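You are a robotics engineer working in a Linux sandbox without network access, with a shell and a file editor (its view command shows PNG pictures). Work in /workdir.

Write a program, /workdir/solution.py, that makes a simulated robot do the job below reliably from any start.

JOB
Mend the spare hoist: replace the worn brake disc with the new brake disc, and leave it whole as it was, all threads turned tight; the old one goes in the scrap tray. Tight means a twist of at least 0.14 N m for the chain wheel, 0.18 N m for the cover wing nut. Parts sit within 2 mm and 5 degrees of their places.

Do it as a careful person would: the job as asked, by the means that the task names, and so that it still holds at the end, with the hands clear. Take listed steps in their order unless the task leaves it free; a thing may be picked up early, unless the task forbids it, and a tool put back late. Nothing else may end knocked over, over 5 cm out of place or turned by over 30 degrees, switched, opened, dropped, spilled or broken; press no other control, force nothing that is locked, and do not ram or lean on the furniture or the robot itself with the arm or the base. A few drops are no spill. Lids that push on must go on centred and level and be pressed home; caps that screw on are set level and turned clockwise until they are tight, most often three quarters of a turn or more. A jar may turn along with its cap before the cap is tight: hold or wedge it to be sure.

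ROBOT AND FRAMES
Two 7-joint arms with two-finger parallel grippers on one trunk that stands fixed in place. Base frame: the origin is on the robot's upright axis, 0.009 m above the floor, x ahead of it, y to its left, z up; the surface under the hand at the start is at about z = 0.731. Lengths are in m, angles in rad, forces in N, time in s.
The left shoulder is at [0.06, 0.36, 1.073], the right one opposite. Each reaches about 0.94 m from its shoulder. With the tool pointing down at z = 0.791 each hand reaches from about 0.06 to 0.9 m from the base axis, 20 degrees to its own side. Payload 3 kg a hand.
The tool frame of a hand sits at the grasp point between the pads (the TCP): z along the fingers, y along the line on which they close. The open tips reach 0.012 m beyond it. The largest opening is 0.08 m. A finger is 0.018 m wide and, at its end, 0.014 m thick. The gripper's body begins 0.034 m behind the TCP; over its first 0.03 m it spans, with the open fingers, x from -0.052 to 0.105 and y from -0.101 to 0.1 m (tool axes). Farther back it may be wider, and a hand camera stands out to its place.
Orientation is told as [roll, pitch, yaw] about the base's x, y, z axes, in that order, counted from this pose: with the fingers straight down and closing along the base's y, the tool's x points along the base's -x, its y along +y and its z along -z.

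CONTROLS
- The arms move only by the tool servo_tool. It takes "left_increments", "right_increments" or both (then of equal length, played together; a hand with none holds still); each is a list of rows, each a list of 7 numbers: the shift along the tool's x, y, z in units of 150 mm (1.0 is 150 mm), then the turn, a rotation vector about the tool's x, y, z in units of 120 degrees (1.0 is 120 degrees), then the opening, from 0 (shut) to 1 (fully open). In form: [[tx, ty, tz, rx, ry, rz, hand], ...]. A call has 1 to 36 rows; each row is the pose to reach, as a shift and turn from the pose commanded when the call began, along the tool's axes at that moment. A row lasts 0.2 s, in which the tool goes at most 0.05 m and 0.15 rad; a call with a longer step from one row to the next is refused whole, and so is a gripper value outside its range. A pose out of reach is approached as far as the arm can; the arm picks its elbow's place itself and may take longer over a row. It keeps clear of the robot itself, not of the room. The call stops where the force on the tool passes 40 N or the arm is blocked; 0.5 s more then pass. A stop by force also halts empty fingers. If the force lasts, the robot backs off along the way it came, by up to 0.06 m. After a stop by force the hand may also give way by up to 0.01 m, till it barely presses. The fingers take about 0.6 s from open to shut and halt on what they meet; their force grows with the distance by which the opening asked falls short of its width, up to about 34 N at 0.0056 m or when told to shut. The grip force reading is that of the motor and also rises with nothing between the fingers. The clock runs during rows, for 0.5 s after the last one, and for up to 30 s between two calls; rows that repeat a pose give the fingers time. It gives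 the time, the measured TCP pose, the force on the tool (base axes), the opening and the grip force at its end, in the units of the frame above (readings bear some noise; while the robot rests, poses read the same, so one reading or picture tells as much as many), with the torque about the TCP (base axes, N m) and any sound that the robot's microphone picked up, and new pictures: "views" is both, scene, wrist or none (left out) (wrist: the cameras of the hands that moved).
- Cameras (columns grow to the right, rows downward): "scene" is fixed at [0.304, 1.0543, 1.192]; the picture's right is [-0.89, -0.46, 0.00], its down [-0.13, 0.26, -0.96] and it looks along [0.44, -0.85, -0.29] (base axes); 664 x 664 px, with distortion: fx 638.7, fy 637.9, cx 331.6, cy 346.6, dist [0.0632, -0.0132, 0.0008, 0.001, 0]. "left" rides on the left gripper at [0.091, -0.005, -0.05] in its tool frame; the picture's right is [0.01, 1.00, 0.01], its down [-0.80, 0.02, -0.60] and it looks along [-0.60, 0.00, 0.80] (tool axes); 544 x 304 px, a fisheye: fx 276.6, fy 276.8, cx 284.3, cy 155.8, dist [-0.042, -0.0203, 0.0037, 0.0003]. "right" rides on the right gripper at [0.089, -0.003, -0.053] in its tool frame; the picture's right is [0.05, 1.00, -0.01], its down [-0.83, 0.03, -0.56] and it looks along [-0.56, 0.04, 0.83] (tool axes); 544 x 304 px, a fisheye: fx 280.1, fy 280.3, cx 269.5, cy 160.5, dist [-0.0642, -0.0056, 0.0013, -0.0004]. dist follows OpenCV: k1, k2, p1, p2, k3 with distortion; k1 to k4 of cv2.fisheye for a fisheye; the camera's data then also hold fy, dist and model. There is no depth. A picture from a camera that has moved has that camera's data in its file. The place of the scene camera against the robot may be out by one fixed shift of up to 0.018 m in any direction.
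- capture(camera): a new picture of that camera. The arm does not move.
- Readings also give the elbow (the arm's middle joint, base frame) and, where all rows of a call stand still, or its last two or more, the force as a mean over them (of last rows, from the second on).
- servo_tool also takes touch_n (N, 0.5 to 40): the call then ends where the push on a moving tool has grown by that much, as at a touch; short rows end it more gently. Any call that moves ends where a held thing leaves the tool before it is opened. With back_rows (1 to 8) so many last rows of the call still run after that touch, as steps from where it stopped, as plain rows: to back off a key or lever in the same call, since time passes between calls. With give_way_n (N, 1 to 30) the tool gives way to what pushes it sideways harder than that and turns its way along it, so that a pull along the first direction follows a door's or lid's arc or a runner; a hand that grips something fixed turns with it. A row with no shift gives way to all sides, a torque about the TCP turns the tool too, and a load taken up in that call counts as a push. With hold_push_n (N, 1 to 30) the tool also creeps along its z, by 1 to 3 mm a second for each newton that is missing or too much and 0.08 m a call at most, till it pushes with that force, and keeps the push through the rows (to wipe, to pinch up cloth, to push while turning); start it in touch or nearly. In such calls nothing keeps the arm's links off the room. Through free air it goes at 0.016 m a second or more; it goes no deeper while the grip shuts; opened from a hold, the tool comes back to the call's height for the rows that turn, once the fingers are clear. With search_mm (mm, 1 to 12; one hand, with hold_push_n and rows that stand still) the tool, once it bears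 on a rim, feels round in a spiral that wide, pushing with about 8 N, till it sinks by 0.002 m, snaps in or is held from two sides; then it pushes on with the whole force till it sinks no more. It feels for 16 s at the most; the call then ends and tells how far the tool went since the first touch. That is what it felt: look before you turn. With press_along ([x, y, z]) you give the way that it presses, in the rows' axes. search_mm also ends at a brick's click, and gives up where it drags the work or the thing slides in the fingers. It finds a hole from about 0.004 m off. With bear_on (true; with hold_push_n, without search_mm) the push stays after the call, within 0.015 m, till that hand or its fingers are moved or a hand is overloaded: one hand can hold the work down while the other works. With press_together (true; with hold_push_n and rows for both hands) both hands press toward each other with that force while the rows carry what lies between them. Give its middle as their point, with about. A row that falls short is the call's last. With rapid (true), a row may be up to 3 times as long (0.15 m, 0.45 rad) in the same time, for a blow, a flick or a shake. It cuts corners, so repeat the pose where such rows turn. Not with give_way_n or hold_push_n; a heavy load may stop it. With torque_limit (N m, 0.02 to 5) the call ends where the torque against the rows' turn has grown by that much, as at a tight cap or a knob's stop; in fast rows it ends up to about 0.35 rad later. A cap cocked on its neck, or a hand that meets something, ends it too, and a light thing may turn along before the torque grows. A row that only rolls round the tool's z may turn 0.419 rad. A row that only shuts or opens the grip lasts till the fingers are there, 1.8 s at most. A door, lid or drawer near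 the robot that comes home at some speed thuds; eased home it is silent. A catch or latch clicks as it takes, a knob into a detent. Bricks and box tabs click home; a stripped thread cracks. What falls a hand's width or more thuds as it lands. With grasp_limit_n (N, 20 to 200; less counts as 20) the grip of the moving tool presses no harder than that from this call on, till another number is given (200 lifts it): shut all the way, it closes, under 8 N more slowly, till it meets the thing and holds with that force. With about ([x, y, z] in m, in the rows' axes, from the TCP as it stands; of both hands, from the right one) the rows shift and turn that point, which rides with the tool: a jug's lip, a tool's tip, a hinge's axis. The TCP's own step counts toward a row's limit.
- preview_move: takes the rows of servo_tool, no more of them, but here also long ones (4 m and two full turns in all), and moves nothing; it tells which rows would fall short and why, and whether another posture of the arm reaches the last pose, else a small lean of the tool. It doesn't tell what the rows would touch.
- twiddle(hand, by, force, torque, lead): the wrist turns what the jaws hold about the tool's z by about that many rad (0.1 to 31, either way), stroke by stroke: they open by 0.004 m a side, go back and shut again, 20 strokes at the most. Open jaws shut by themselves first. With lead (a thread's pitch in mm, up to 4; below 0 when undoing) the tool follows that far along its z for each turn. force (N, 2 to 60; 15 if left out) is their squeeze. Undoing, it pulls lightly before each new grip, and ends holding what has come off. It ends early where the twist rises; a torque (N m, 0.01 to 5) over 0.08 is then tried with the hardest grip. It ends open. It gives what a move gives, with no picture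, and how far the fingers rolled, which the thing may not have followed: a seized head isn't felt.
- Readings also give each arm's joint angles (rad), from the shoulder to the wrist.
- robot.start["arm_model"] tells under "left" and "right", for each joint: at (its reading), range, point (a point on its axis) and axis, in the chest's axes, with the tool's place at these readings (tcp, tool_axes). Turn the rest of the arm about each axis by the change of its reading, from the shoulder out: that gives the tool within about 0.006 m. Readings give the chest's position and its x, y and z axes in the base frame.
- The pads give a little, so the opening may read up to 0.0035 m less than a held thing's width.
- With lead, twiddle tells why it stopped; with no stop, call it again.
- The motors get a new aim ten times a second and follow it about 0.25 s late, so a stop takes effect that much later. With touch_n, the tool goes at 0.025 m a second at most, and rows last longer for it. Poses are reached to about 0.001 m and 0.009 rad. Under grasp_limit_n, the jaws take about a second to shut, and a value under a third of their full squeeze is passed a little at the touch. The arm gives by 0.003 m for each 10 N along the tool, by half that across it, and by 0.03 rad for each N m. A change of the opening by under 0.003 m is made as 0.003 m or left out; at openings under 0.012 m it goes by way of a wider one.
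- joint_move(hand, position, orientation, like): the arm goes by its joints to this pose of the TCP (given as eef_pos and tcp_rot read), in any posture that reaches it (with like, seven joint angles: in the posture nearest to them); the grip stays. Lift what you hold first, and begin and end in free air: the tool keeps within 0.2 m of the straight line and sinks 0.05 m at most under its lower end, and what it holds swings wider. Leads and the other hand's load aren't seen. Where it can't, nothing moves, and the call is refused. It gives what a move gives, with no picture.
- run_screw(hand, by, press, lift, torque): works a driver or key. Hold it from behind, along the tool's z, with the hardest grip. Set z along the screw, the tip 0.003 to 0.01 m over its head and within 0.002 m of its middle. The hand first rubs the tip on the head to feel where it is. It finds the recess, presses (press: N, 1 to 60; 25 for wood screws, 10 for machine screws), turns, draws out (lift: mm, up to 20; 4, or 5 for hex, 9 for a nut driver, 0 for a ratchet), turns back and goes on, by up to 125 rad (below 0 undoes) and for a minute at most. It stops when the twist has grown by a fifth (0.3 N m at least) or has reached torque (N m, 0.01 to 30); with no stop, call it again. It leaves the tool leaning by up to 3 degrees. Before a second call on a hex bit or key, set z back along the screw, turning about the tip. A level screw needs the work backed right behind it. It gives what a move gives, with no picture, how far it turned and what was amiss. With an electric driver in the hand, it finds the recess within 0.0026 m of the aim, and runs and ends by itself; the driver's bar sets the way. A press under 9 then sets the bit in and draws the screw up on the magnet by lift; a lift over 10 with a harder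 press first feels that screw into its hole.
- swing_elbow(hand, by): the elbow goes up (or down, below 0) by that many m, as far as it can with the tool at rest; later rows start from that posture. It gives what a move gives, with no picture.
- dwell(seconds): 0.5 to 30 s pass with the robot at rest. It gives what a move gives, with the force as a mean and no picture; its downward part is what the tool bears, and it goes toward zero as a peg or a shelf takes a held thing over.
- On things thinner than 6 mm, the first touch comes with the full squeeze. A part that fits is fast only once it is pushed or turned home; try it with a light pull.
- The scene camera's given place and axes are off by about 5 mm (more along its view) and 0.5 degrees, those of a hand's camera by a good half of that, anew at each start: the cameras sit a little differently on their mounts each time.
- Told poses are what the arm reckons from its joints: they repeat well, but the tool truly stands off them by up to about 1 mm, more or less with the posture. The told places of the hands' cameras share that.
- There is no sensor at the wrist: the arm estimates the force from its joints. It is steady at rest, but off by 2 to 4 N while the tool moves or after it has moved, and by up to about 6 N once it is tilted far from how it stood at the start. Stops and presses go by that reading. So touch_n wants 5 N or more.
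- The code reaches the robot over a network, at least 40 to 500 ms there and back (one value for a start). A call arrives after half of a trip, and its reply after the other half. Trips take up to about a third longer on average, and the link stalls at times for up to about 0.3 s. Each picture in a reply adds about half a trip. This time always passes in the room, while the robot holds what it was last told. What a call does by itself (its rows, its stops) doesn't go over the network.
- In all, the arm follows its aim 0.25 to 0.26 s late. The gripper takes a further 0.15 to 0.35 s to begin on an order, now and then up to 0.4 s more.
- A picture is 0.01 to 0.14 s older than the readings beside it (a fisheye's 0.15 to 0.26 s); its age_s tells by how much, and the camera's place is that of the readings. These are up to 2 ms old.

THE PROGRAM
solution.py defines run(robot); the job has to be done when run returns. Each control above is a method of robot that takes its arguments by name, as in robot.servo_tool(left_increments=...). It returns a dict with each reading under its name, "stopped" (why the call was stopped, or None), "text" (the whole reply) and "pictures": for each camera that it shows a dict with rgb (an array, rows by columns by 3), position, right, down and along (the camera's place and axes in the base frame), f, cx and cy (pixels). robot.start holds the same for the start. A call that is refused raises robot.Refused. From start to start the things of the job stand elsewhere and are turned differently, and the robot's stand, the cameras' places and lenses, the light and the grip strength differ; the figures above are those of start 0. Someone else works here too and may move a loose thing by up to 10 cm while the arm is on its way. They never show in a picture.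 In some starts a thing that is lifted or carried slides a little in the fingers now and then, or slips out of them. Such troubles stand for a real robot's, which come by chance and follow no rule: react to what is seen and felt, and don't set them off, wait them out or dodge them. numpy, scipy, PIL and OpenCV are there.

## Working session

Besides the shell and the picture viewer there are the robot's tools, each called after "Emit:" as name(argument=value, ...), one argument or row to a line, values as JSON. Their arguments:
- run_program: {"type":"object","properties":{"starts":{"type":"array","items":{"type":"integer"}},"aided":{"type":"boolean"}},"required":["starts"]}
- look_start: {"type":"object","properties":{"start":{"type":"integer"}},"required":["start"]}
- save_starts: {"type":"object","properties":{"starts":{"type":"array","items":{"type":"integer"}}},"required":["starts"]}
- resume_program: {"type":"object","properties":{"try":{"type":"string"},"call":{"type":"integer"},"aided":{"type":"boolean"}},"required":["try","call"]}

Start 0 reads:
clock: 0.0
left_eef_pos: [0.4248, 0.3487, 1.1582]
left_tcp_rot: [-0.002, -0.002, 0.007]
left_force: [0.0, 0.0, 0.0]
left_ft_torque: [-0.01, 0.0, 0.01]
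left_grip_width: 0.08
left_finger_force: 0.0
left_joint angles: [0.054, -0.618, -0.019, 2.435, -0.01, 1.323, 0.047]
left_elbow: [-0.0559, 0.3679, 1.378]
right_eef_pos: [0.6271, -0.1498, 1.0741]
right_tcp_rot: [0.0, 0.0, 0.002]
right_force: [0.0, -0.2, -0.1]
right_ft_torque: [0.02, 0.0, 0.0]
right_grip_width: 0.08
right_finger_force: 0.2
right_joint angles: [0.264, 0.169, 0.096, 1.845, -0.017, 1.129, 0.367]
right_elbow: [0.1872, -0.3169, 1.371]
chest position: [-0.0001, 0.0001, 1.073]
chest axes: [[1.0, 0.0004, 0.0], [-0.0004, 1.0, 0.0], [0.0, 0.0, 1.0]]
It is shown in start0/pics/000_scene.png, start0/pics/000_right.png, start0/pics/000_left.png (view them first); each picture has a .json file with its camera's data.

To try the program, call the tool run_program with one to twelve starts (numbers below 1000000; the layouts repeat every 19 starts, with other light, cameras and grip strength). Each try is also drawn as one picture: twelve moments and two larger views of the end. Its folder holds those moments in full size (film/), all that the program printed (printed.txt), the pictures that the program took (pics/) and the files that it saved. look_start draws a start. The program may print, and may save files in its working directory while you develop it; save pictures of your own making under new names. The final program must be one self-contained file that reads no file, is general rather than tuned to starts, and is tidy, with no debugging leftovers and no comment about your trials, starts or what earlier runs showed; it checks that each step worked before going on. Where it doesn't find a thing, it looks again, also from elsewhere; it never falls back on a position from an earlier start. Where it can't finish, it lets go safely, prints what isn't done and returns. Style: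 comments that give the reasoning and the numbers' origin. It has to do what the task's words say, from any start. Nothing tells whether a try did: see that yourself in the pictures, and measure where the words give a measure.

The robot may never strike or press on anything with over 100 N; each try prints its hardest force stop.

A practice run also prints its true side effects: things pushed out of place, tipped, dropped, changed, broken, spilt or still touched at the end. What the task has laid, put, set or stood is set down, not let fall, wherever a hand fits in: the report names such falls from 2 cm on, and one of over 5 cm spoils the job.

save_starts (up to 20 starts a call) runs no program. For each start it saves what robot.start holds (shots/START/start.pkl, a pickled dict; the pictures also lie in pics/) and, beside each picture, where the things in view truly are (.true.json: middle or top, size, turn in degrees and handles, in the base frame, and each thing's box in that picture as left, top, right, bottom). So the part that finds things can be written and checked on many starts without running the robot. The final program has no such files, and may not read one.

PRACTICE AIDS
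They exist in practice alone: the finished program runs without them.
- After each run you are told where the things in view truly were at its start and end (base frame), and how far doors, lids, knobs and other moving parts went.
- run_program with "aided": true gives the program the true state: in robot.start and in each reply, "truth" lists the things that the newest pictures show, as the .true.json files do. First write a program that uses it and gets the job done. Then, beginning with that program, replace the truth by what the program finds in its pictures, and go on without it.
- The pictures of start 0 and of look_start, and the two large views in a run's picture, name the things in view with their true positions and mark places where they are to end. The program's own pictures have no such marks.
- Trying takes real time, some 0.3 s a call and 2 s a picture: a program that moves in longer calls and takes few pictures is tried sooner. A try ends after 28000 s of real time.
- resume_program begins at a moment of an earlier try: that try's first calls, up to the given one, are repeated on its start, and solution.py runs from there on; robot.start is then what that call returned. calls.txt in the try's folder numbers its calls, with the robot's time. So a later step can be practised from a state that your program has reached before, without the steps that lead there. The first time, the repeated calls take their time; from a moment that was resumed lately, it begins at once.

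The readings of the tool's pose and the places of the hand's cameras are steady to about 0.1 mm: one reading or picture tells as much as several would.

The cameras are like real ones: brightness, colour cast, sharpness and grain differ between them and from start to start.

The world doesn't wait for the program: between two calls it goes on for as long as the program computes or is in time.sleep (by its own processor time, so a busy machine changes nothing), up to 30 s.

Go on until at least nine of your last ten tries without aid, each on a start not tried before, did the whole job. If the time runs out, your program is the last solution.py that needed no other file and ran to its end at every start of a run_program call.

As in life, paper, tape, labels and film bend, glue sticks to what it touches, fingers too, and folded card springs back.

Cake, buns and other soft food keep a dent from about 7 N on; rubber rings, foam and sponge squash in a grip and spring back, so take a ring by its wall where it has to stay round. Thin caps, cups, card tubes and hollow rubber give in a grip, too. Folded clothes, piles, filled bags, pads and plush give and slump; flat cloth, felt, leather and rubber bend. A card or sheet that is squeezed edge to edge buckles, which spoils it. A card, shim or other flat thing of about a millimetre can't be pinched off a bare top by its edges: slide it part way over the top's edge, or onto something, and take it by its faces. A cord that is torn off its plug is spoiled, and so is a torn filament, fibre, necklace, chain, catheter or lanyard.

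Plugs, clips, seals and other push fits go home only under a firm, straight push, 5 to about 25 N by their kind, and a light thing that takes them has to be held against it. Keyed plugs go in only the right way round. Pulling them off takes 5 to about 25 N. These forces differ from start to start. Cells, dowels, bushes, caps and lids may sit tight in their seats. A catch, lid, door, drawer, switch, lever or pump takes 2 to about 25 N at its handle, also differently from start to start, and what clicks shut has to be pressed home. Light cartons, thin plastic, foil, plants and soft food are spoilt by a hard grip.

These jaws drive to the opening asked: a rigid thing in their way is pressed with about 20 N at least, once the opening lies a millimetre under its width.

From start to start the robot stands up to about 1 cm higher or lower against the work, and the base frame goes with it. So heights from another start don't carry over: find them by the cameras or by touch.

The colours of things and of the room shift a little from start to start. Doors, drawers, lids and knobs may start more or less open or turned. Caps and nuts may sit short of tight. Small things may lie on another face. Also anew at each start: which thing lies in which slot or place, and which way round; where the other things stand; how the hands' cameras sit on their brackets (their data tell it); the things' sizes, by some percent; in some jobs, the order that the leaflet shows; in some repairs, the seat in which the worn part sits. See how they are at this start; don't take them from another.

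```bash
cd /workdir; ls -laR . | head -50; cat start0/pics/*.json; nproc; free -g; python3 -c "import cv2, numpy, scipy; print(cv2.__version__, numpy.__version__, scipy.__version__)"; pip list 2>/dev/null
```

```text
.:
total 16
drwxr-xr-x  4 agent agent 4096 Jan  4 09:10 .
drwxr-xr-x 22 root  root  4096 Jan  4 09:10 ..
drwxr-xr-x  2 agent agent 4096 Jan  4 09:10 pics
drwxr-xr-x  3 agent agent 4096 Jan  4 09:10 start0

./pics:
total 8
drwxr-xr-x 2 agent agent 4096 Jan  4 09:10 .
drwxr-xr-x 4 agent agent 4096 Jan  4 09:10 ..

./start0:
total 12
drwxr-xr-x 3 agent agent 4096 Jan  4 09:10 .
drwxr-xr-x 4 agent agent 4096 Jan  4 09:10 ..
drwxr-xr-x 2 agent agent 4096 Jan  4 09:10 pics

./start0/pics:
total 1096
drwxr-xr-x 2 agent agent   4096 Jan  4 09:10 .
drwxr-xr-x 3 agent agent   4096 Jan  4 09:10 ..
-rw-r--r-- 1 agent agent    275 Jan  1  1970 000_left.json
-rw-r--r-- 1 agent agent 266222 Jan  1  1970 000_left.png
-rw-r--r-- 1 agent agent    276 Jan  1  1970 000_right.json
-rw-r--r-- 1 agent agent 242758 Jan  1  1970 000_right.png
-rw-r--r-- 1 agent agent    274 Jan  1  1970 000_scene.json
-rw-r--r-- 1 agent agent 589673 Jan  1  1970 000_scene.png
{"position": [0.3332, 0.3421, 1.2077], "right": [-0.0217, 0.9997, -0.0084], "down": [0.7986, 0.0225, 0.6014], "along": [0.6014, 0.0064, -0.7989], "f": 276.6, "cx": 284.3, "cy": 155.8, "fy": 276.8, "dist": [-0.042, -0.0203, 0.0037, 0.0003], "model": "fisheye", "age_s": 0.202}{"position": [0.5389, -0.1537, 1.127], "right": [-0.0508, 0.9987, 0.0093], "down": [0.8259, 0.0368, 0.5626], "along": [0.5615, 0.0363, -0.8267], "f": 280.1, "cx": 269.5, "cy": 160.5, "fy": 280.3, "dist": [-0.0642, -0.0056, 0.0013, -0.0004], "model": "fisheye", "age_s": 0.221}{"position": [0.304, 1.0543, 1.192], "right": [-0.8867, -0.4623, 0.0], "down": [-0.1347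, 0.2583, -0.9566], "along": [0.4422, -0.8483, -0.2913], "f": 638.7, "cx": 331.6, "cy": 346.6, "fy": 637.9, "dist": [0.0632, -0.0132, 0.0008, 0.001, 0], "model": "radial", "age_s": 0.101}2
               total        used        free      shared  buff/cache   available
Mem:               3           0           3           0           0           3
Swap:              0           0           0
4.12.0 2.3.5 1.16.1
```

View /workdir/start0/pics/000_scene.png

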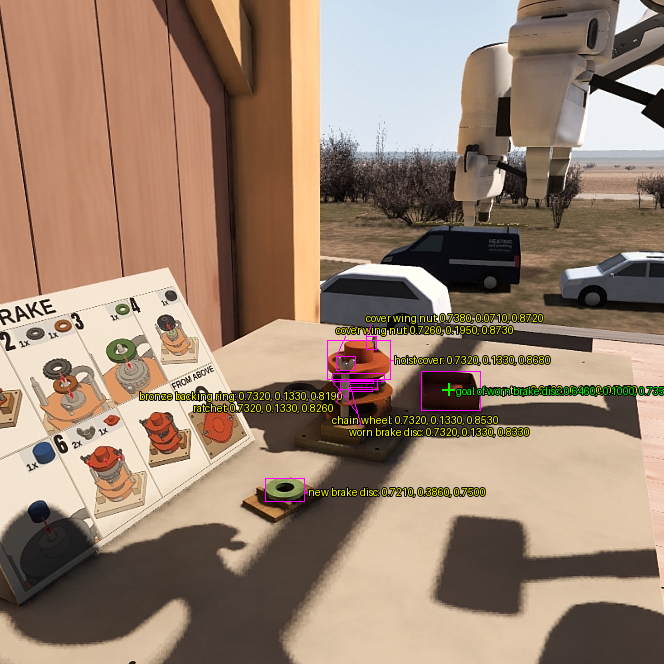

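View /workdir/start0/pics/000_right.png

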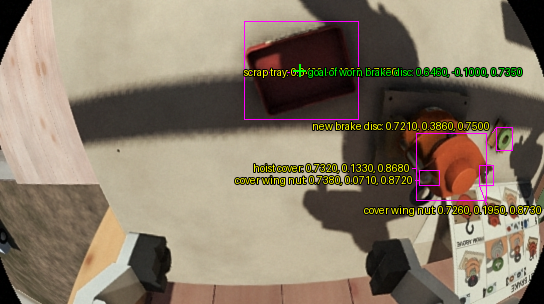

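View /workdir/start0/pics/000_left.png

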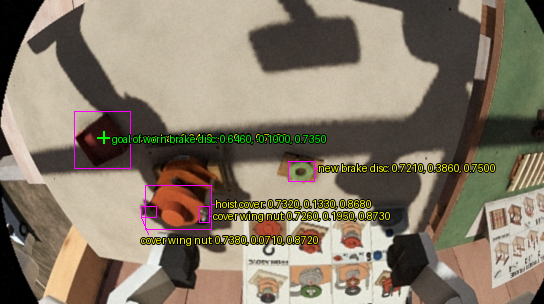

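Emit:
save_starts(
  starts=[0,1,2,3,4,5,6,7,8,9,10,11,12,13,14,15,16,17,18],
)

```text
shots/0: start.pkl, pics/000_scene.true.json, pics/000_right.true.json, pics/000_left.true.json
shots/1: start.pkl, pics/000_scene.true.json, pics/000_right.true.json, pics/000_left.true.json
shots/2: start.pkl, pics/000_scene.true.json, pics/000_right.true.json, pics/000_left.true.json
shots/3: start.pkl, pics/000_scene.true.json, pics/000_right.true.json, pics/000_left.true.json
shots/4: start.pkl, pics/000_scene.true.json, pics/000_right.true.json, pics/000_left.true.json
shots/5: start.pkl, pics/000_scene.true.json, pics/000_right.true.json, pics/000_left.true.json
shots/6: start.pkl, pics/000_scene.true.json, pics/000_right.true.json, pics/000_left.true.json
shots/7: start.pkl, pics/000_scene.true.json, pics/000_right.true.json, pics/000_left.true.json
shots/8: start.pkl, pics/000_scene.true.json, pics/000_right.true.json, pics/000_left.true.json
shots/9: start.pkl, pics/000_scene.true.json, pics/000_right.true.json, pics/000_left.true.json
shots/10: start.pkl, pics/000_scene.true.json, pics/000_right.true.json, pics/000_left.true.json
shots/11: start.pkl, pics/000_scene.true.json, pics/000_right.true.json, pics/000_left.true.json
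shots/12: start.pkl, pics/000_scene.true.json, pics/000_right.true.json, pics/000_left.true.json
shots/13: start.pkl, pics/000_scene.true.json, pics/000_right.true.json, pics/000_left.true.json
shots/14: start.pkl, pics/000_scene.true.json, pics/000_right.true.json, pics/000_left.true.json
shots/15: start.pkl, pics/000_scene.true.json, pics/000_right.true.json, pics/000_left.true.json
shots/16: start.pkl, pics/000_scene.true.json, pics/000_right.true.json, pics/000_left.true.json
shots/17: start.pkl, pics/000_scene.true.json, pics/000_right.true.json, pics/000_left.true.json
shots/18: start.pkl, pics/000_scene.true.json, pics/000_right.true.json, pics/000_left.true.json
```

```bash
cd /workdir; ls shots/0/pics; cat shots/0/pics/000_scene.true.json; echo; python3 -c "
import pickle
d=pickle.load(open('shots/0/start.pkl','rb'))
for k,v in d.items():
    if k=='pictures':
        for c,p in v.items(): print(c,{a:(b if a!='rgb' else b.shape) for a,b in p.items()})
    else: print(k,repr(v))
"
```

```text
000_left.json
000_left.png
000_left.true.json
000_right.json
000_right.png
000_right.true.json
000_scene.json
000_scene.png
000_scene.true.json
{"time_s": 0.0, "things": [{"name": "bronze backing ring", "centre": [0.732, 0.133, 0.819], "size": [0.053, 0.053, 0.006], "yaw": -85.0, "tilt": 0, "foot_top_z": [0.816, 0.822], "box": [349, 387, 372, 391]}, {"name": "ratchet", "centre": [0.732, 0.133, 0.826], "size": [0.061, 0.061, 0.009], "yaw": -85.0, "tilt": 0, "foot_top_z": [0.822, 0.83], "box": [340, 379, 377, 389]}, {"name": "new brake disc", "centre": [0.721, 0.386, 0.75], "size": [0.053, 0.053, 0.006], "yaw": 64.0, "tilt": 0, "foot_top_z": [0.748, 0.753], "box": [265, 478, 304, 501]}, {"name": "hoist cover", "centre": [0.732, 0.133, 0.868], "size": [0.147, 0.103, 0.043], "yaw":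 -85.0, "tilt": 0, "foot_top_z": [0.846, 0.889], "box": [327, 340, 390, 379]}, {"name": "chain wheel", "centre": [0.732, 0.133, 0.853], "size": [0.091, 0.091, 0.033], "yaw": -85.0, "tilt": 0, "foot_top_z": [0.836, 0.87], "box": [332, 373, 384, 381]}, {"name": "cover wing nut", "centre": [0.726, 0.195, 0.873], "size": [0.034, 0.016, 0.018], "yaw": 176.0, "tilt": 0, "foot_top_z": [0.864, 0.882], "box": [336, 356, 355, 370]}, {"name": "cover wing nut", "centre": [0.738, 0.071, 0.872], "size": [0.034, 0.016, 0.018], "yaw": -91.0, "tilt": 0, "foot_top_z": [0.863, 0.882], "box": [366, 336, 376, 349]}, {"name": "worn brake disc", "centre": [0.732, 0.133, 0.833], "size": [0.053, 0.053, 0.006], "yaw": -85.0, "tilt": 0, "foot_top_z": [0.83, 0.836], "box": [349, 380, 373, 383]}, {"name": "hoist scrap", "top": [0.646, -0.1, 0.735], "size": [0.131, 0.098], "yaw": -69.0}, {"name": "scrap tray", "centre": [0.646, -0.1, 0.745], "size": [0.137, 0.104, 0.029], "yaw": -69.0, "tilt": 0, "foot_top_z": [0.731, 0.76], "box": [421, 371, 480, 410]}]}
stopped None
text 'clock: 0.0\nleft_eef_pos: [0.4248, 0.3487, 1.1582]\nleft_tcp_rot: [-0.002, -0.002, 0.007]\nleft_force: [0.0, 0.0, 0.0]\nleft_ft_torque: [-0.01, 0.0, 0.01]\nleft_grip_width: 0.08\nleft_finger_force: 0.0\nleft_joint angles: [0.054, -0.618, -0.019, 2.435, -0.01, 1.323, 0.047]\nleft_elbow: [-0.0559, 0.3679, 1.378]\nright_eef_pos: [0.6271, -0.1498, 1.0741]\nright_tcp_rot: [0.0, 0.0, 0.002]\nright_force: [0.0, -0.2, -0.1]\nright_ft_torque: [0.02, 0.0, 0.0]\nright_grip_width: 0.08\nright_finger_force: 0.2\nright_joint angles: [0.264, 0.169, 0.096, 1.845, -0.017, 1.129, 0.367]\nright_elbow: [0.1872, -0.3169, 1.371]\nchest position: [-0.0001, 0.0001, 1.073]\nchest axes: [[1.0, 0.0004, 0.0], [-0.0004, 1.0, 0.0], [0.0, 0.0, 1.0]]'
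clock 0.0
left_eef_pos [0.4248, 0.3487, 1.1582]
left_tcp_rot [-0.002, -0.002, 0.007]
left_force [0.0, 0.0, 0.0]
left_ft_torque [-0.01, 0.0, 0.01]
left_grip_width 0.08
left_finger_force 0.0
left_joint angles [0.054, -0.618, -0.019, 2.435, -0.01, 1.323, 0.047]
left_elbow [-0.0559, 0.3679, 1.378]
right_eef_pos [0.6271, -0.1498, 1.0741]
right_tcp_rot [0.0, 0.0, 0.002]
right_force [0.0, -0.2, -0.1]
right_ft_torque [0.02, 0.0, 0.0]
right_grip_width 0.08
right_finger_force 0.2
right_joint angles [0.264, 0.169, 0.096, 1.845, -0.017, 1.129, 0.367]
right_elbow [0.1872, -0.3169, 1.371]
chest position [-0.0001, 0.0001, 1.073]
chest axes [[1.0, 0.0004, 0.0], [-0.0004, 1.0, 0.0], [0.0, 0.0, 1.0]]
scene {'position': array([0.304 , 1.0543, 1.192 ]), 'right': array([-0.8867, -0.4623,  0.    ]), 'down': array([-0.1347,  0.2583, -0.9566]), 'along': array([ 0.4422, -0.8483, -0.2913]), 'f': 638.7, 'cx': 331.6, 'cy': 346.6, 'fy': 637.9, 'dist': array([ 0.0632, -0.0132,  0.0008,  0.001 ,  0.    ]), 'model': 'radial', 'age_s': 0.101, 'rgb': (664, 664, 3)}
right {'position': array([ 0.5389, -0.1537,  1.127 ]), 'right': array([-0.0508,  0.9987,  0.0093]), 'down': array([0.8259, 0.0368, 0.5626]), 'along': array([ 0.5615,  0.0363, -0.8267]), 'f': 280.1, 'cx': 269.5, 'cy': 160.5, 'fy': 280.3, 'dist': array([-0.0642, -0.0056,  0.0013, -0.0004]), 'model': 'fisheye', 'age_s': 0.221, 'rgb': (304, 544, 3)}
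left {'position': array([0.3332, 0.3421, 1.2077]), 'right': array([-0.0217,  0.9997, -0.0084]), 'down': array([0.7986, 0.0225, 0.6014]), 'along': array([ 0.6014,  0.0064, -0.7989]), 'f': 276.6, 'cx': 284.3, 'cy': 155.8, 'fy': 276.8, 'dist': array([-0.042 , -0.0203,  0.0037,  0.0003]), 'model': 'fisheye', 'age_s': 0.202, 'rgb': (304, 544, 3)}
arm_model {'left': {'at': [0.05463, -0.6175, -0.01937, 2.43421, -0.00995, 1.32366, 0.04695], 'range': [[-2.86234, 2.86234], [-1.72788, 1.72788], [-2.86234, 2.86234], [0.10472, 3.03687], [-2.86234, 2.86234], [-0.57596, 3.12414], [-3.64774, 2.07694]], 'point': [[0.06, 0.36, 0.0], [0.06, 0.36, 0.0], [-0.1227, 0.37, 0.2577], [-0.0554, 0.3679, 0.3054], [0.3368, 0.3525, 0.2919], [0.3368, 0.3525, 0.2919], [0.4248, 0.3487, 0.185]], 'axis': [[0.0, 0.0, -1.0], [0.0545, 0.9985, 0.0], [0.5781, -0.0316, -0.8154], [0.0387, 0.9992, -0.0112], [-0.969, 0.0403, 0.2436], [0.0412, 0.9992, -0.0016], [-0.001, 0.0017, 1.0]], 'slides': [False, False, False, False, False, False, False], 'tcp': [0.4249, 0.3486, 0.085], 'tool_axes': [[-1.0, -0.0058, -0.001], [-0.0058, 1.0, -0.0017], [0.001, -0.0017, -1.0]]}, 'right': {'at': [0.26389, 0.16877, 0.09652, 1.84446, -0.0178, 1.1294, 0.36617], 'range': [[-2.86234, 2.86234], [-1.72788, 1.72788], [-2.86234, 2.86234], [0.10472, 3.03687], [-2.86234, 2.86234], [-0.57596, 3.12414], [-3.64774, 2.07694]], 'point': [[0.06, -0.36, 0.0], [0.06, -0.36, 0.0], [0.1112, -0.3462, 0.3115], [0.1873, -0.3174, 0.2977], [0.5448, -0.1816, 0.2082], [0.5448, -0.1816, 0.2082], [0.6269, -0.1501, 0.1011]], 'axis': [[0.0, 0.0, 1.0], [-0.2609, 0.9654, 0.0], [0.1622, 0.0438, 0.9858], [-0.3513, 0.9361, 0.0162], [0.8439, 0.3241, -0.4274], [-0.3585, 0.9335, 0.0001], [-0.0004, 0.0, -1.0]], 'slides': [False, False, False, False, False, False, False],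 'tcp': [0.6269, -0.1501, 0.0011], 'tool_axes': [[-1.0, -0.0005, 0.0004], [-0.0005, 1.0, 0.0], [-0.0004, 0.0, -1.0]]}}
```

```bash
cd /workdir; python3 -c "
import json
for s in range(19):
    seen={}
    for c in ['scene','left','right']:
        t=json.load(open(f'shots/{s}/pics/000_{c}.true.json'))
        t=t if isinstance(t,list) else t.get('things',t)
        for o in t:
            o={k:v for k,v in o.items() if 'box' not in k}
            seen[json.dumps(o)]=1
    print(s)
    for k in sorted(seen): print('  ',k)
" | head -70
python3 -c "
from PIL import Image
W=Image.new('RGB',(5*400,4*400))
for s in range(19):
    W.paste(Image.open(f'/workdir/shots/{s}/pics/000_scene.png').resize((400,400)),((s%5)*400,(s//5)*400))
W.save('/workdir/pics/m.png')
"
```

```text
0
   {"name": "bronze backing ring", "centre": [0.732, 0.133, 0.819], "size": [0.053, 0.053, 0.006], "yaw": -85.0, "tilt": 0, "foot_top_z": [0.816, 0.822]}
   {"name": "chain wheel", "centre": [0.732, 0.133, 0.853], "size": [0.091, 0.091, 0.033], "yaw": -85.0, "tilt": 0, "foot_top_z": [0.836, 0.87]}
   {"name": "cover wing nut", "centre": [0.726, 0.195, 0.873], "size": [0.034, 0.016, 0.018], "yaw": 176.0, "tilt": 0, "foot_top_z": [0.864, 0.882]}
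   {"name": "cover wing nut", "centre": [0.738, 0.071, 0.872], "size": [0.034, 0.016, 0.018], "yaw": -91.0, "tilt": 0, "foot_top_z": [0.863, 0.882]}
   {"name": "hoist cover", "centre": [0.732, 0.133, 0.868], "size": [0.147, 0.103, 0.043], "yaw": -85.0, "tilt": 0, "foot_top_z": [0.846, 0.889]}
   {"name": "hoist scrap", "top": [0.646, -0.1, 0.735], "size": [0.131, 0.098], "yaw": -69.0}
   {"name": "new brake disc", "centre": [0.721, 0.386, 0.75], "size": [0.053, 0.053, 0.006], "yaw": 64.0, "tilt": 0, "foot_top_z": [0.748, 0.753]}
   {"name": "ratchet", "centre": [0.732, 0.133, 0.826], "size": [0.061, 0.061, 0.009], "yaw": -85.0, "tilt": 0, "foot_top_z": [0.822, 0.83]}
   {"name": "scrap tray", "centre": [0.646, -0.1, 0.745], "size": [0.137, 0.104, 0.029], "yaw": -69.0, "tilt": 0, "foot_top_z": [0.731, 0.76]}
   {"name": "worn brake disc", "centre": [0.732, 0.133, 0.833], "size": [0.053, 0.053, 0.006], "yaw": -85.0, "tilt": 0, "foot_top_z": [0.83, 0.836]}
1
   {"name": "bronze backing ring", "centre": [0.733, 0.042, 0.828], "size": [0.052, 0.052, 0.006], "yaw": -93.0, "tilt": 0, "foot_top_z": [0.825, 0.831]}
   {"name": "chain wheel", "centre": [0.733, 0.042, 0.861], "size": [0.089, 0.089, 0.033], "yaw": -93.0, "tilt": 0, "foot_top_z": [0.845, 0.878]}
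   {"name": "cover wing nut", "centre": [0.729, -0.02, 0.879], "size": [0.033, 0.016, 0.018], "yaw": -93.0, "tilt": 0, "foot_top_z": [0.87, 0.888]}
   {"name": "cover wing nut", "centre": [0.736, 0.103, 0.881], "size": [0.033, 0.016, 0.018], "yaw": 163.0, "tilt": 0, "foot_top_z": [0.872, 0.89]}
   {"name": "disc rest", "centre": [0.585, 0.236, 0.75], "size": [0.097, 0.073, 0.017], "yaw": -123.0, "tilt": 0, "foot_top_z": [0.741, 0.759]}
   {"name": "hoist cover", "centre": [0.733, 0.042, 0.876], "size": [0.145, 0.101, 0.042], "yaw": -93.0, "tilt": 0, "foot_top_z": [0.855, 0.897]}
   {"name": "hoist scrap", "top": [0.671, -0.317, 0.745], "size": [0.133, 0.108], "yaw": -48.0}
   {"name": "new brake disc", "centre": [0.585, 0.236, 0.762], "size": [0.052, 0.052, 0.006], "yaw": -125.0, "tilt": 0, "foot_top_z": [0.759, 0.764]}
   {"name": "ratchet", "centre": [0.733, 0.042, 0.835], "size": [0.06, 0.06, 0.008], "yaw": -93.0, "tilt": 0, "foot_top_z": [0.831, 0.839]}
   {"name": "scrap tray", "centre": [0.671, -0.317, 0.755], "size": [0.139, 0.114, 0.028], "yaw": -48.0, "tilt": 0, "foot_top_z": [0.741, 0.769]}
2
   {"name": "bronze backing ring", "centre": [0.704, 0.059, 0.82], "size": [0.052, 0.052, 0.006], "yaw": -89.0, "tilt": 0, "foot_top_z": [0.818, 0.823]}
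   {"name": "chain wheel", "centre": [0.704, 0.059, 0.854], "size": [0.09, 0.09, 0.033], "yaw": -89.0, "tilt": 0, "foot_top_z": [0.838, 0.87]}
   {"name": "cover wing nut", "centre": [0.703, 0.121, 0.873], "size": [0.033, 0.016, 0.018], "yaw": -95.0, "tilt": 0, "foot_top_z": [0.864, 0.882]}
   {"name": "cover wing nut", "centre": [0.705, -0.003, 0.873], "size": [0.033, 0.016, 0.018], "yaw": -41.0, "tilt": 0, "foot_top_z": [0.864, 0.883]}
   {"name": "hoist cover", "centre": [0.704, 0.059, 0.869], "size": [0.146, 0.102, 0.042], "yaw": -89.0, "tilt": 0, "foot_top_z": [0.848, 0.89]}
   {"name": "hoist scrap", "top": [0.594, -0.226, 0.737], "size": [0.126, 0.096], "yaw": -107.0}
   {"name": "new brake disc", "centre": [0.734, 0.224, 0.752], "size": [0.052, 0.052, 0.006], "yaw": -74.0, "tilt": 0, "foot_top_z": [0.749, 0.755]}
   {"name": "ratchet", "centre": [0.704, 0.059, 0.827], "size": [0.06, 0.06, 0.008], "yaw": -89.0, "tilt": 0, "foot_top_z": [0.823, 0.832]}
   {"name": "scrap tray", "centre": [0.594, -0.226, 0.748], "size": [0.132, 0.102, 0.029], "yaw": -107.0, "tilt": 0, "foot_top_z": [0.733, 0.763]}
   {"name": "worn brake disc", "centre": [0.704, 0.059, 0.834], "size": [0.052, 0.052, 0.006], "yaw": -89.0, "tilt": 0, "foot_top_z": [0.832, 0.837]}
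3
   {"name": "bronze backing ring", "centre": [0.727, -0.095, 0.829], "size": [0.052, 0.052, 0.006], "yaw": -94.0, "tilt": 0, "foot_top_z": [0.827, 0.832]}
   {"name": "chain wheel", "centre": [0.727, -0.095, 0.863], "size": [0.09, 0.09, 0.033], "yaw": -94.0, "tilt": 0, "foot_top_z": [0.847, 0.879]}
   {"name": "cover wing nut", "centre": [0.722, -0.157, 0.881], "size": [0.033, 0.016, 0.018], "yaw": -94.0, "tilt": 0, "foot_top_z": [0.872, 0.89]}
   {"name": "cover wing nut", "centre": [0.731, -0.034, 0.883], "size": [0.033, 0.016, 0.018], "yaw": 132.0, "tilt": 0, "foot_top_z": [0.874, 0.892]}
   {"name": "disc rest", "centre": [0.703, 0.089, 0.751], "size": [0.085, 0.065, 0.016], "yaw": -100.0, "tilt": 0, "foot_top_z": [0.743, 0.759]}
   {"name": "hoist cover", "centre": [0.727, -0.095, 0.877], "size": [0.145, 0.102, 0.042], "yaw": -94.0, "tilt": 0, "foot_top_z": [0.856, 0.898]}
   {"name": "hoist scrap", "top": [0.85, -0.327, 0.747], "size": [0.126, 0.105], "yaw": -98.0}
   {"name": "new brake disc", "centre": [0.703, 0.089, 0.761], "size": [0.052, 0.052, 0.006], "yaw": 80.0, "tilt": 0, "foot_top_z": [0.759, 0.764]}
   {"name": "ratchet", "centre": [0.727, -0.095, 0.836], "size": [0.06, 0.06, 0.008], "yaw": -94.0, "tilt": 0, "foot_top_z": [0.832, 0.841]}
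   {"name": "worn brake disc", "centre": [0.727, -0.095, 0.843], "size": [0.052, 0.052, 0.006], "yaw": -94.0, "tilt": 0, "foot_top_z": [0.841, 0.846]}
4
   {"name": "bronze backing ring", "centre": [0.761, 0.042, 0.827], "size": [0.053, 0.053, 0.006], "yaw": -83.0, "tilt": 0, "foot_top_z": [0.824, 0.83]}
   {"name": "chain wheel", "centre": [0.761, 0.042, 0.861], "size": [0.09, 0.09, 0.033], "yaw": -83.0, "tilt": 0, "foot_top_z": [0.844, 0.877]}
   {"name": "cover wing nut", "centre": [0.754, 0.104, 0.879], "size": [0.034, 0.016, 0.018], "yaw": -83.0, "tilt": 0, "foot_top_z": [0.87, 0.888]}
   {"name": "cover wing nut", "centre": [0.768, -0.02, 0.88], "size": [0.034, 0.016, 0.018], "yaw": 26.0, "tilt": 0, "foot_top_z": [0.871, 0.89]}
   {"name": "disc rest", "centre": [0.619, 0.255, 0.748], "size": [0.095, 0.071, 0.018], "yaw": -60.0, "tilt": 0, "foot_top_z": [0.739, 0.757]}
   {"name": "hoist cover", "centre": [0.761, 0.042, 0.875], "size": [0.146, 0.102, 0.042], "yaw": -83.0, "tilt": 0, "foot_top_z": [0.854, 0.896]}
   {"name": "hoist scrap", "top": [0.698, -0.167, 0.743], "size": [0.116, 0.103], "yaw": -127.0}
   {"name": "new brake disc", "centre": [0.618, 0.25, 0.76], "size": [0.053, 0.053, 0.006], "yaw": 134.0, "tilt": 0, "foot_top_z": [0.757, 0.763]}
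   {"name": "ratchet", "centre": [0.761, 0.042, 0.834], "size": [0.06, 0.06, 0.008], "yaw": -83.0, "tilt": 0, "foot_top_z": [0.83, 0.838]}
   {"name": "scrap tray", "centre": [0.698, -0.167, 0.753], "size": [0.122, 0.109, 0.027], "yaw": -127.0, "tilt": 0, "foot_top_z": [0.739, 0.767]}
   {"name": "worn brake disc", "centre": [0.761, 0.042, 0.841], "size": [0.053, 0.053, 0.006], "yaw": -83.0, "tilt": 0, "foot_top_z": [0.838, 0.844]}
5
   {"name": "bronze backing ring", "centre": [0.747, -0.075, 0.829], "size": [0.052, 0.052, 0.006], "yaw": -96.0, "tilt": 0, "foot_top_z": [0.826, 0.832]}
   {"name": "chain wheel", "centre": [0.747, -0.075, 0.862], "size": [0.09, 0.09, 0.033], "yaw": -96.0, "tilt": 0, "foot_top_z": [0.846, 0.879]}
   {"name": "cover wing nut", "centre": [0.74, -0.136, 0.88], "size": [0.033, 0.016, 0.018], "yaw": -96.0, "tilt": 0, "foot_top_z": [0.871, 0.89]}
   {"name": "cover wing nut", "centre": [0.753, -0.013, 0.88], "size": [0.033, 0.016, 0.018], "yaw": -96.0, "tilt": 0, "foot_top_z": [0.871, 0.89]}
   {"name": "hoist cover", "centre": [0.747, -0.075, 0.877], "size": [0.146, 0.102, 0.042], "yaw": -96.0, "tilt": 0, "foot_top_z": [0.856, 0.898]}
   {"name": "hoist scrap", "top": [0.795, -0.31, 0.746], "size": [0.13, 0.108], "yaw": -94.0}
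   {"name": "new brake disc", "centre": [0.848, 0.182, 0.76], "size": [0.052, 0.052, 0.006], "yaw": 49.0, "tilt": 0, "foot_top_z": [0.758, 0.763]}
   {"name": "ratchet", "centre": [0.747, -0.075, 0.836], "size": [0.06, 0.06, 0.008], "yaw": -96.0, "tilt": 0, "foot_top_z": [0.832, 0.84]}
6
   {"name": "bronze backing ring", "centre": [0.707, -0.065, 0.825], "size": [0.056, 0.056, 0.006], "yaw": -95.0, "tilt": 0, "foot_top_z": [0.822, 0.828]}
   {"name": "chain wheel", "centre": [0.707, -0.065, 0.861], "size": [0.096, 0.096, 0.035], "yaw": -95.0, "tilt": 0, "foot_top_z": [0.844, 0.879]}
   {"name": "cover wing nut", "centre": [0.701, -0.131, 0.88], "size": [0.036, 0.017, 0.02], "yaw": -95.0, "tilt": 0, "foot_top_z": [0.871, 0.89]}
   {"name": "cover wing nut", "centre": [0.712, 0.0, 0.882], "size": [0.036, 0.017, 0.02], "yaw": -75.0, "tilt": 0, "foot_top_z": [0.872, 0.891]}Traceback (most recent call last):
  File "<string>", line 12, in <module>
    for k in sorted(seen): print('  ',k)
                           ~~~~~^^^^^^^^
BrokenPipeError: [Errno 32] Broken pipe
```

View /workdir/pics/m.png

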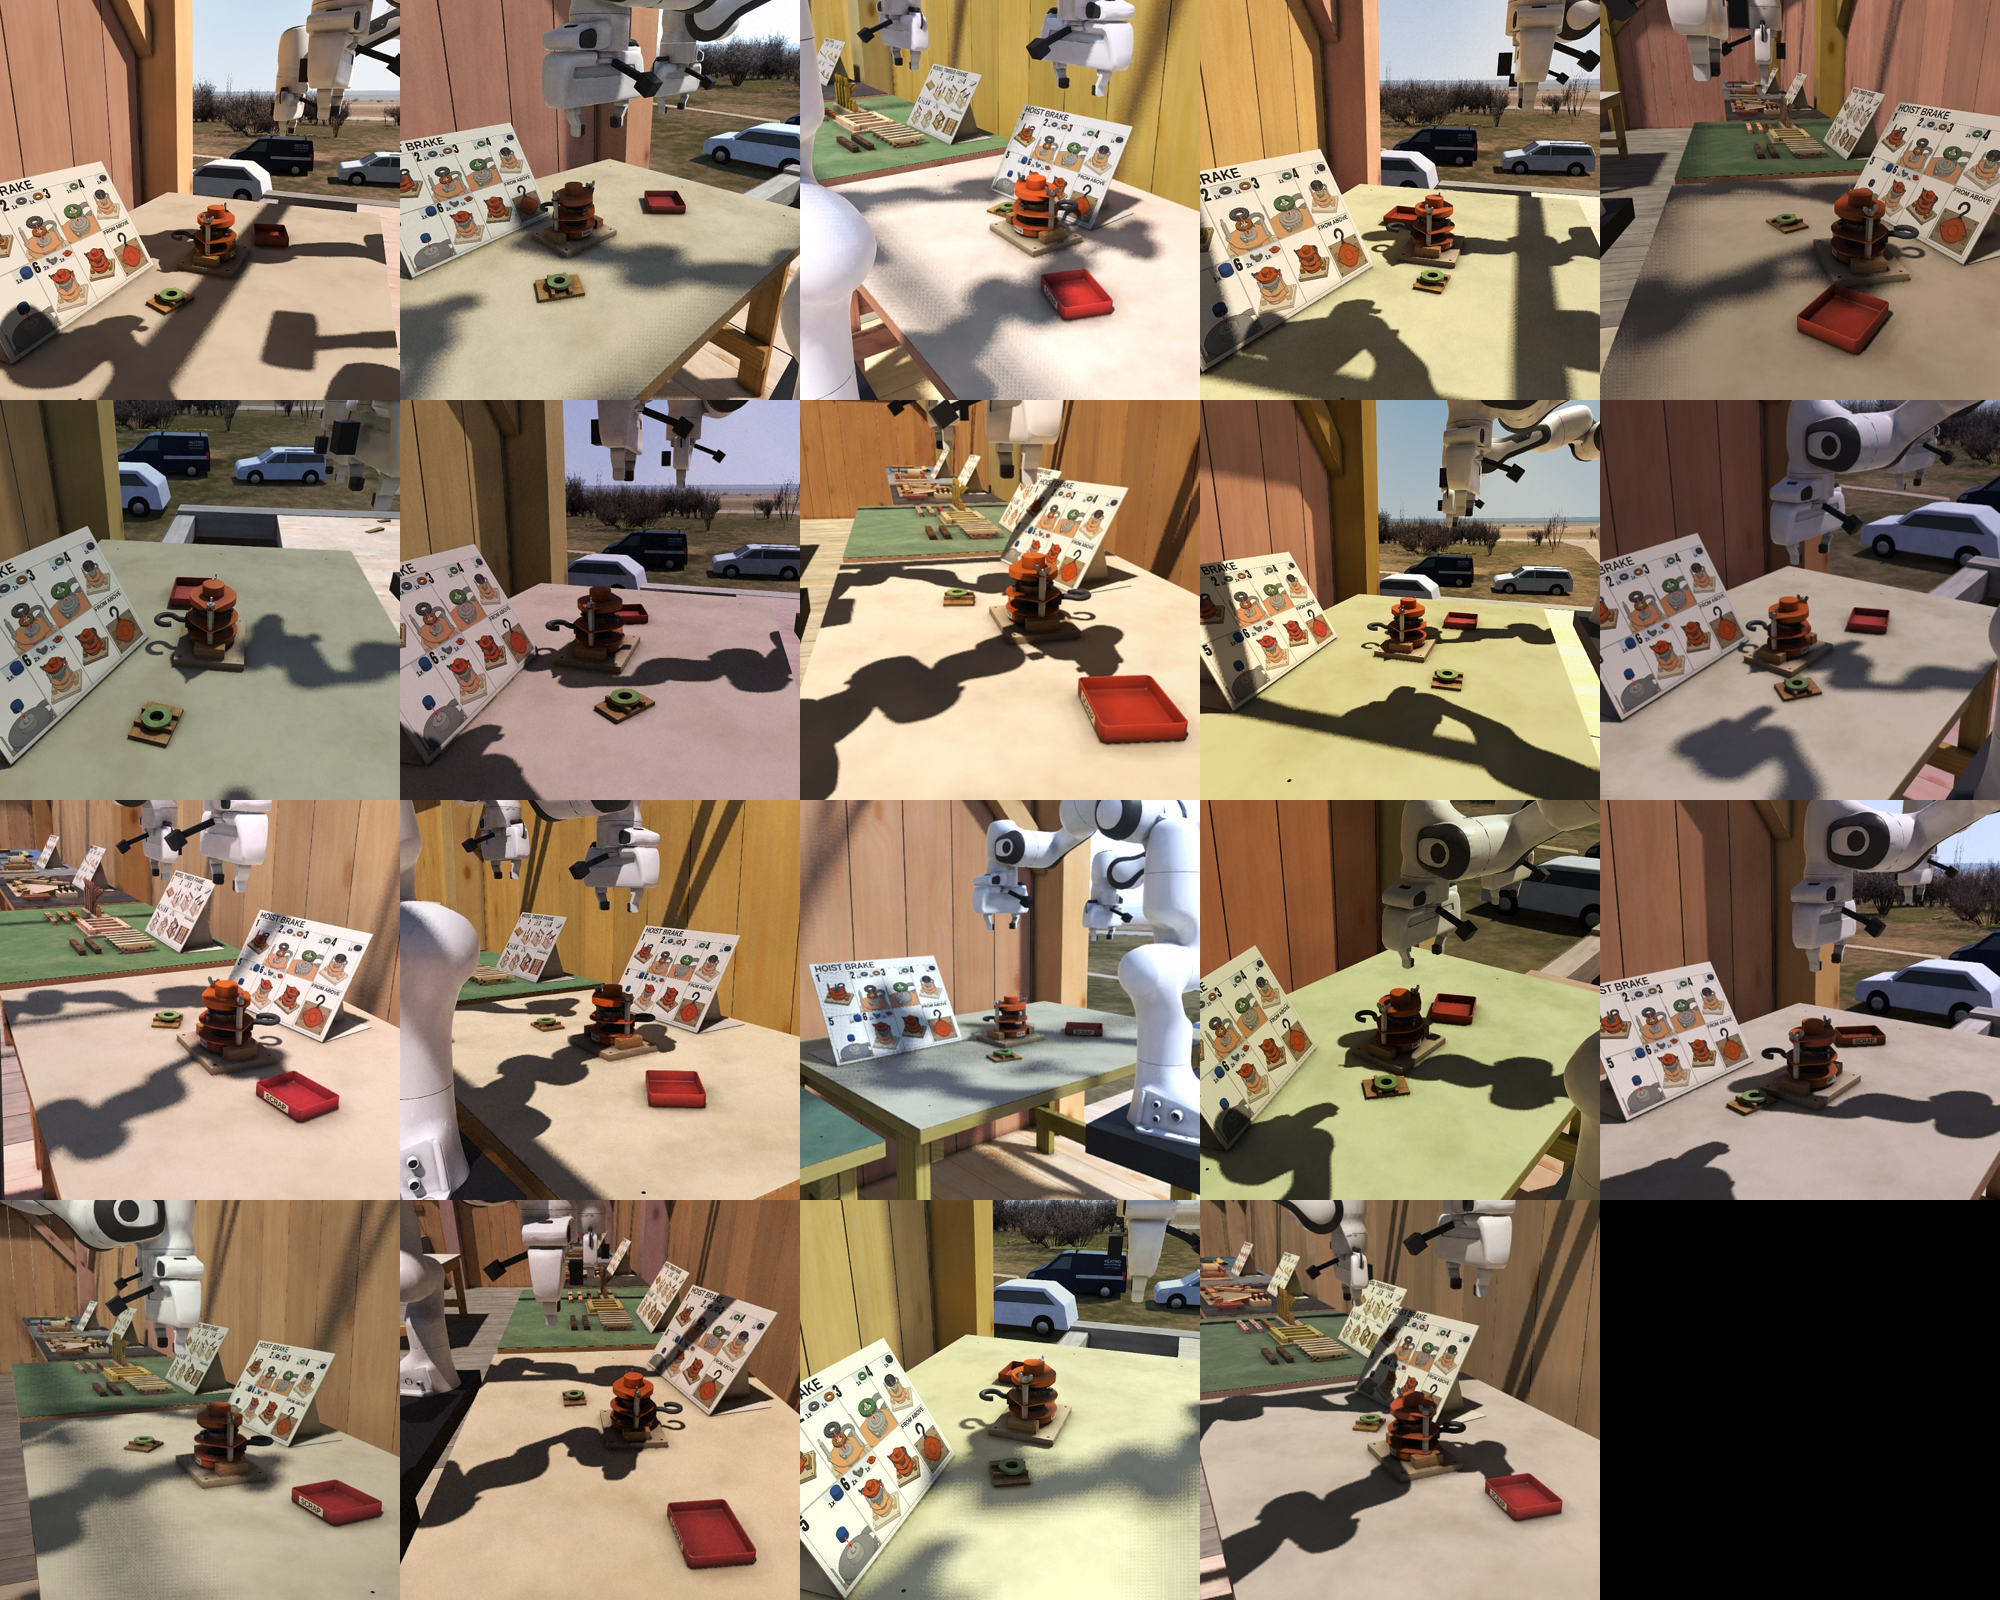

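```bash
cd /workdir; cat > truth.py <<'E'
import json,pickle
def truth(s):
    seen={}
    for c in ['scene','left','right']:
        t=json.load(open(f'/workdir/shots/{s}/pics/000_{c}.true.json'))['things']
        for o in t:
            o={k:v for k,v in o.items() if 'box' not in k}
            seen[json.dumps(o)]=o
    d={}
    for o in seen.values(): d.setdefault(o['name'],[]).append(o)
    return d
if __name__=='__main__':
  for s in range(19):
    d=truth(s); st=pickle.load(open(f'shots/{s}/start.pkl','rb'))
    g=lambda n:(d[n][0].get('centre') or d[n][0].get('top'),d[n][0]['yaw']) if n in d else None
    print(s,'cover',g('hoist cover'),d['hoist cover'][0]['size'],'new',g('new brake disc'),'tray',g('hoist scrap'),'L',st['left_eef_pos'],'R',st['right_eef_pos'], [k for k in d if k not in ('hoist cover','new brake disc','hoist scrap','scrap tray','ratchet','chain wheel','cover wing nut','worn brake disc','bronze backing ring')])
    print('     ',[(k,d[k][0]['foot_top_z']) for k in ('bronze backing ring','ratchet','worn brake disc','chain wheel') if k in d])
E
python3 truth.py
python3 -c "
from PIL import Image
W=Image.new('RGB',(1800,1100))
W.paste(Image.open('/workdir/shots/3/pics/000_scene.png').crop((0,250,300,620)).resize((900,1110),Image.LANCZOS),(0,0))
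W.paste(Image.open('/workdir/shots/7/pics/000_scene.png').crop((280,100,580,470)).resize((900,1110),Image.LANCZOS),(900,0))
W.save('/workdir/pics/m.png')
"
```

```text
0 cover ([0.732, 0.133, 0.868], -85.0) [0.147, 0.103, 0.043] new ([0.721, 0.386, 0.75], 64.0) tray ([0.646, -0.1, 0.735], -69.0) L [0.4248, 0.3487, 1.1582] R [0.6271, -0.1498, 1.0741] []
      [('bronze backing ring', [0.816, 0.822]), ('ratchet', [0.822, 0.83]), ('worn brake disc', [0.83, 0.836]), ('chain wheel', [0.836, 0.87])]
1 cover ([0.733, 0.042, 0.876], -93.0) [0.145, 0.101, 0.042] new ([0.585, 0.236, 0.762], -125.0) tray ([0.671, -0.317, 0.745], -48.0) L [0.4749, 0.238, 1.115] R [0.6053, -0.209, 1.0815] ['disc rest']
      [('bronze backing ring', [0.825, 0.831]), ('ratchet', [0.831, 0.839]), ('chain wheel', [0.845, 0.878])]
2 cover ([0.704, 0.059, 0.869], -89.0) [0.146, 0.102, 0.042] new ([0.734, 0.224, 0.752], -74.0) tray ([0.594, -0.226, 0.737], -107.0) L [0.4868, 0.2984, 1.1501] R [0.5959, -0.2091, 1.157] []
      [('bronze backing ring', [0.818, 0.823]), ('ratchet', [0.823, 0.832]), ('worn brake disc', [0.832, 0.837]), ('chain wheel', [0.838, 0.87])]
3 cover ([0.727, -0.095, 0.877], -94.0) [0.145, 0.102, 0.042] new ([0.703, 0.089, 0.761], 80.0) tray ([0.85, -0.327, 0.747], -98.0) L [0.5407, 0.1585, 1.151] R [0.4968, -0.3563, 1.1274] ['disc rest']
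      [('bronze backing ring', [0.827, 0.832]), ('ratchet', [0.832, 0.841]), ('worn brake disc', [0.841, 0.846]), ('chain wheel', [0.847, 0.879])]
4 cover ([0.761, 0.042, 0.875], -83.0) [0.146, 0.102, 0.042] new ([0.618, 0.25, 0.76], 134.0) tray ([0.698, -0.167, 0.743], -127.0) L [0.5708, 0.3504, 1.097] R [0.5124, -0.1884, 1.1358] ['disc rest']
      [('bronze backing ring', [0.824, 0.83]), ('ratchet', [0.83, 0.838]), ('worn brake disc', [0.838, 0.844]), ('chain wheel', [0.844, 0.877])]
5 cover ([0.747, -0.075, 0.877], -96.0) [0.146, 0.102, 0.042] new ([0.848, 0.182, 0.76], 49.0) tray ([0.795, -0.31, 0.746], -94.0) L [0.5598, 0.1948, 1.1653] R [0.4569, -0.2929, 1.0908] []
      [('bronze backing ring', [0.826, 0.832]), ('ratchet', [0.832, 0.84]), ('chain wheel', [0.846, 0.879])]
6 cover ([0.707, -0.065, 0.877], -95.0) [0.156, 0.109, 0.045] new ([0.604, 0.172, 0.753], 56.0) tray ([0.68, -0.359, 0.736], -73.0) L [0.6104, 0.1637, 1.1571] R [0.533, -0.2783, 1.1436] ['disc rest']
      [('bronze backing ring', [0.822, 0.828]), ('ratchet', [0.828, 0.837]), ('worn brake disc', [0.837, 0.843]), ('chain wheel', [0.844, 0.879])]
7 cover ([0.655, 0.084, 0.877], -92.0) [0.147, 0.103, 0.042] new ([0.529, 0.291, 0.761], 62.0) tray ([0.674, -0.287, 0.745], -101.0) L [0.4976, 0.2227, 1.1128] R [0.5235, -0.2114, 1.0839] ['disc rest']
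      [('bronze backing ring', [0.826, 0.832]), ('ratchet', [0.832, 0.84]), ('worn brake disc', [0.84, 0.846]), ('chain wheel', [0.846, 0.879])]
8 cover ([0.704, 0.124, 0.869], -88.0) [0.146, 0.102, 0.042] new ([0.543, 0.299, 0.753], 75.0) tray ([0.588, -0.172, 0.737], -87.0) L [0.5107, 0.3344, 1.1426] R [0.6336, -0.1684, 1.109] ['disc rest']
      [('bronze backing ring', [0.818, 0.824]), ('ratchet', [0.824, 0.832]), ('worn brake disc', [0.832, 0.838]), ('chain wheel', [0.838, 0.871])]
9 cover ([0.692, 0.134, 0.867], -89.0) [0.146, 0.102, 0.042] new ([0.567, 0.267, 0.751], 71.0) tray ([0.626, -0.168, 0.735], -67.0) L [0.5111, 0.2948, 1.0742] R [0.5134, -0.1402, 1.1545] ['disc rest']
      [('bronze backing ring', [0.816, 0.821]), ('ratchet', [0.821, 0.83]), ('chain wheel', [0.836, 0.869])]
10 cover ([0.656, 0.036, 0.893], -86.0) [0.155, 0.109, 0.045] new ([0.585, 0.251, 0.767], -128.0) tray ([0.702, -0.219, 0.752], -76.0) L [0.5879, 0.3318, 1.1219] R [0.5678, -0.1697, 1.1659] ['disc rest']
      [('bronze backing ring', [0.838, 0.844]), ('ratchet', [0.844, 0.853]), ('worn brake disc', [0.853, 0.859]), ('chain wheel', [0.86, 0.895])]
11 cover ([0.653, -0.028, 0.88], -92.0) [0.147, 0.103, 0.043] new ([0.609, 0.228, 0.763], 86.0) tray ([0.562, -0.351, 0.747], -128.0) L [0.484, 0.201, 1.1701] R [0.5272, -0.2108, 1.1071] ['disc rest']
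      [('bronze backing ring', [0.829, 0.834]), ('ratchet', [0.834, 0.843]), ('worn brake disc', [0.843, 0.848]), ('chain wheel', [0.849, 0.882])]
12 cover ([0.764, 0.063, 0.881], -96.0) [0.145, 0.102, 0.042] new ([0.625, 0.246, 0.765], 81.0) tray ([0.642, -0.199, 0.75], -147.0) L [0.6155, 0.2685, 1.1502] R [0.5796, -0.2046, 1.0973] ['disc rest']
      [('bronze backing ring', [0.83, 0.835]), ('ratchet', [0.835, 0.844]), ('worn brake disc', [0.844, 0.849]), ('chain wheel', [0.85, 0.882])]
13 cover ([0.672, 0.095, 0.876], -88.0) [0.149, 0.104, 0.043] new ([0.582, 0.256, 0.757], 76.0) tray ([0.68, -0.164, 0.742], -64.0) L [0.4922, 0.2501, 1.0816] R [0.571, -0.2115, 1.0888] ['disc rest']
      [('bronze backing ring', [0.824, 0.83]), ('ratchet', [0.83, 0.839]), ('chain wheel', [0.845, 0.878])]
14 cover ([0.728, 0.088, 0.891], -97.0) [0.155, 0.108, 0.045] new ([0.798, 0.233, 0.767], -127.0) tray ([0.757, -0.297, 0.751], -143.0) L [0.6124, 0.2651, 1.092] R [0.6054, -0.2685, 1.179] ['disc rest']
      [('bronze backing ring', [0.836, 0.842]), ('ratchet', [0.842, 0.851]), ('worn brake disc', [0.851, 0.857]), ('chain wheel', [0.858, 0.893])]
15 cover ([0.693, -0.058, 0.881], -92.0) [0.156, 0.109, 0.045] new ([0.575, 0.196, 0.758], 45.0) tray ([0.822, -0.346, 0.741], -85.0) L [0.6294, 0.2514, 1.1126] R [0.4927, -0.3043, 1.0804] ['disc rest']
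      [('bronze backing ring', [0.827, 0.833]), ('ratchet', [0.833, 0.842]), ('worn brake disc', [0.842, 0.848]), ('chain wheel', [0.848, 0.883])]
16 cover ([0.657, 0.061, 0.869], -86.0) [0.144, 0.101, 0.042] new ([0.501, 0.25, 0.755], 105.0) tray ([0.753, -0.321, 0.739], -85.0) L [0.5541, 0.3327, 1.0859] R [0.4883, -0.1589, 1.1004] ['disc rest', 'hoist leaflet']
      [('bronze backing ring', [0.818, 0.824]), ('ratchet', [0.824, 0.832]), ('chain wheel', [0.838, 0.871])]
17 cover ([0.724, -0.003, 0.879], -97.0) [0.15, 0.105, 0.043] new ([0.725, 0.228, 0.759], -88.0) tray ([0.806, -0.294, 0.744], -98.0) L [0.5225, 0.2017, 1.1186] R [0.4857, -0.1739, 1.0978] ['disc rest']
      [('bronze backing ring', [0.827, 0.832]), ('ratchet', [0.832, 0.841]), ('worn brake disc', [0.841, 0.847]), ('chain wheel', [0.847, 0.881])]
18 cover ([0.663, 0.099, 0.886], -85.0) [0.15, 0.105, 0.043] new ([0.63, 0.339, 0.767], -105.0) tray ([0.798, -0.158, 0.751], -91.0) L [0.5942, 0.3636, 1.0845] R [0.6595, -0.1618, 1.1766] ['disc rest', 'hoist leaflet']
      [('bronze backing ring', [0.833, 0.839]), ('ratchet', [0.839, 0.848]), ('worn brake disc', [0.848, 0.853]), ('chain wheel', [0.854, 0.888])]
```

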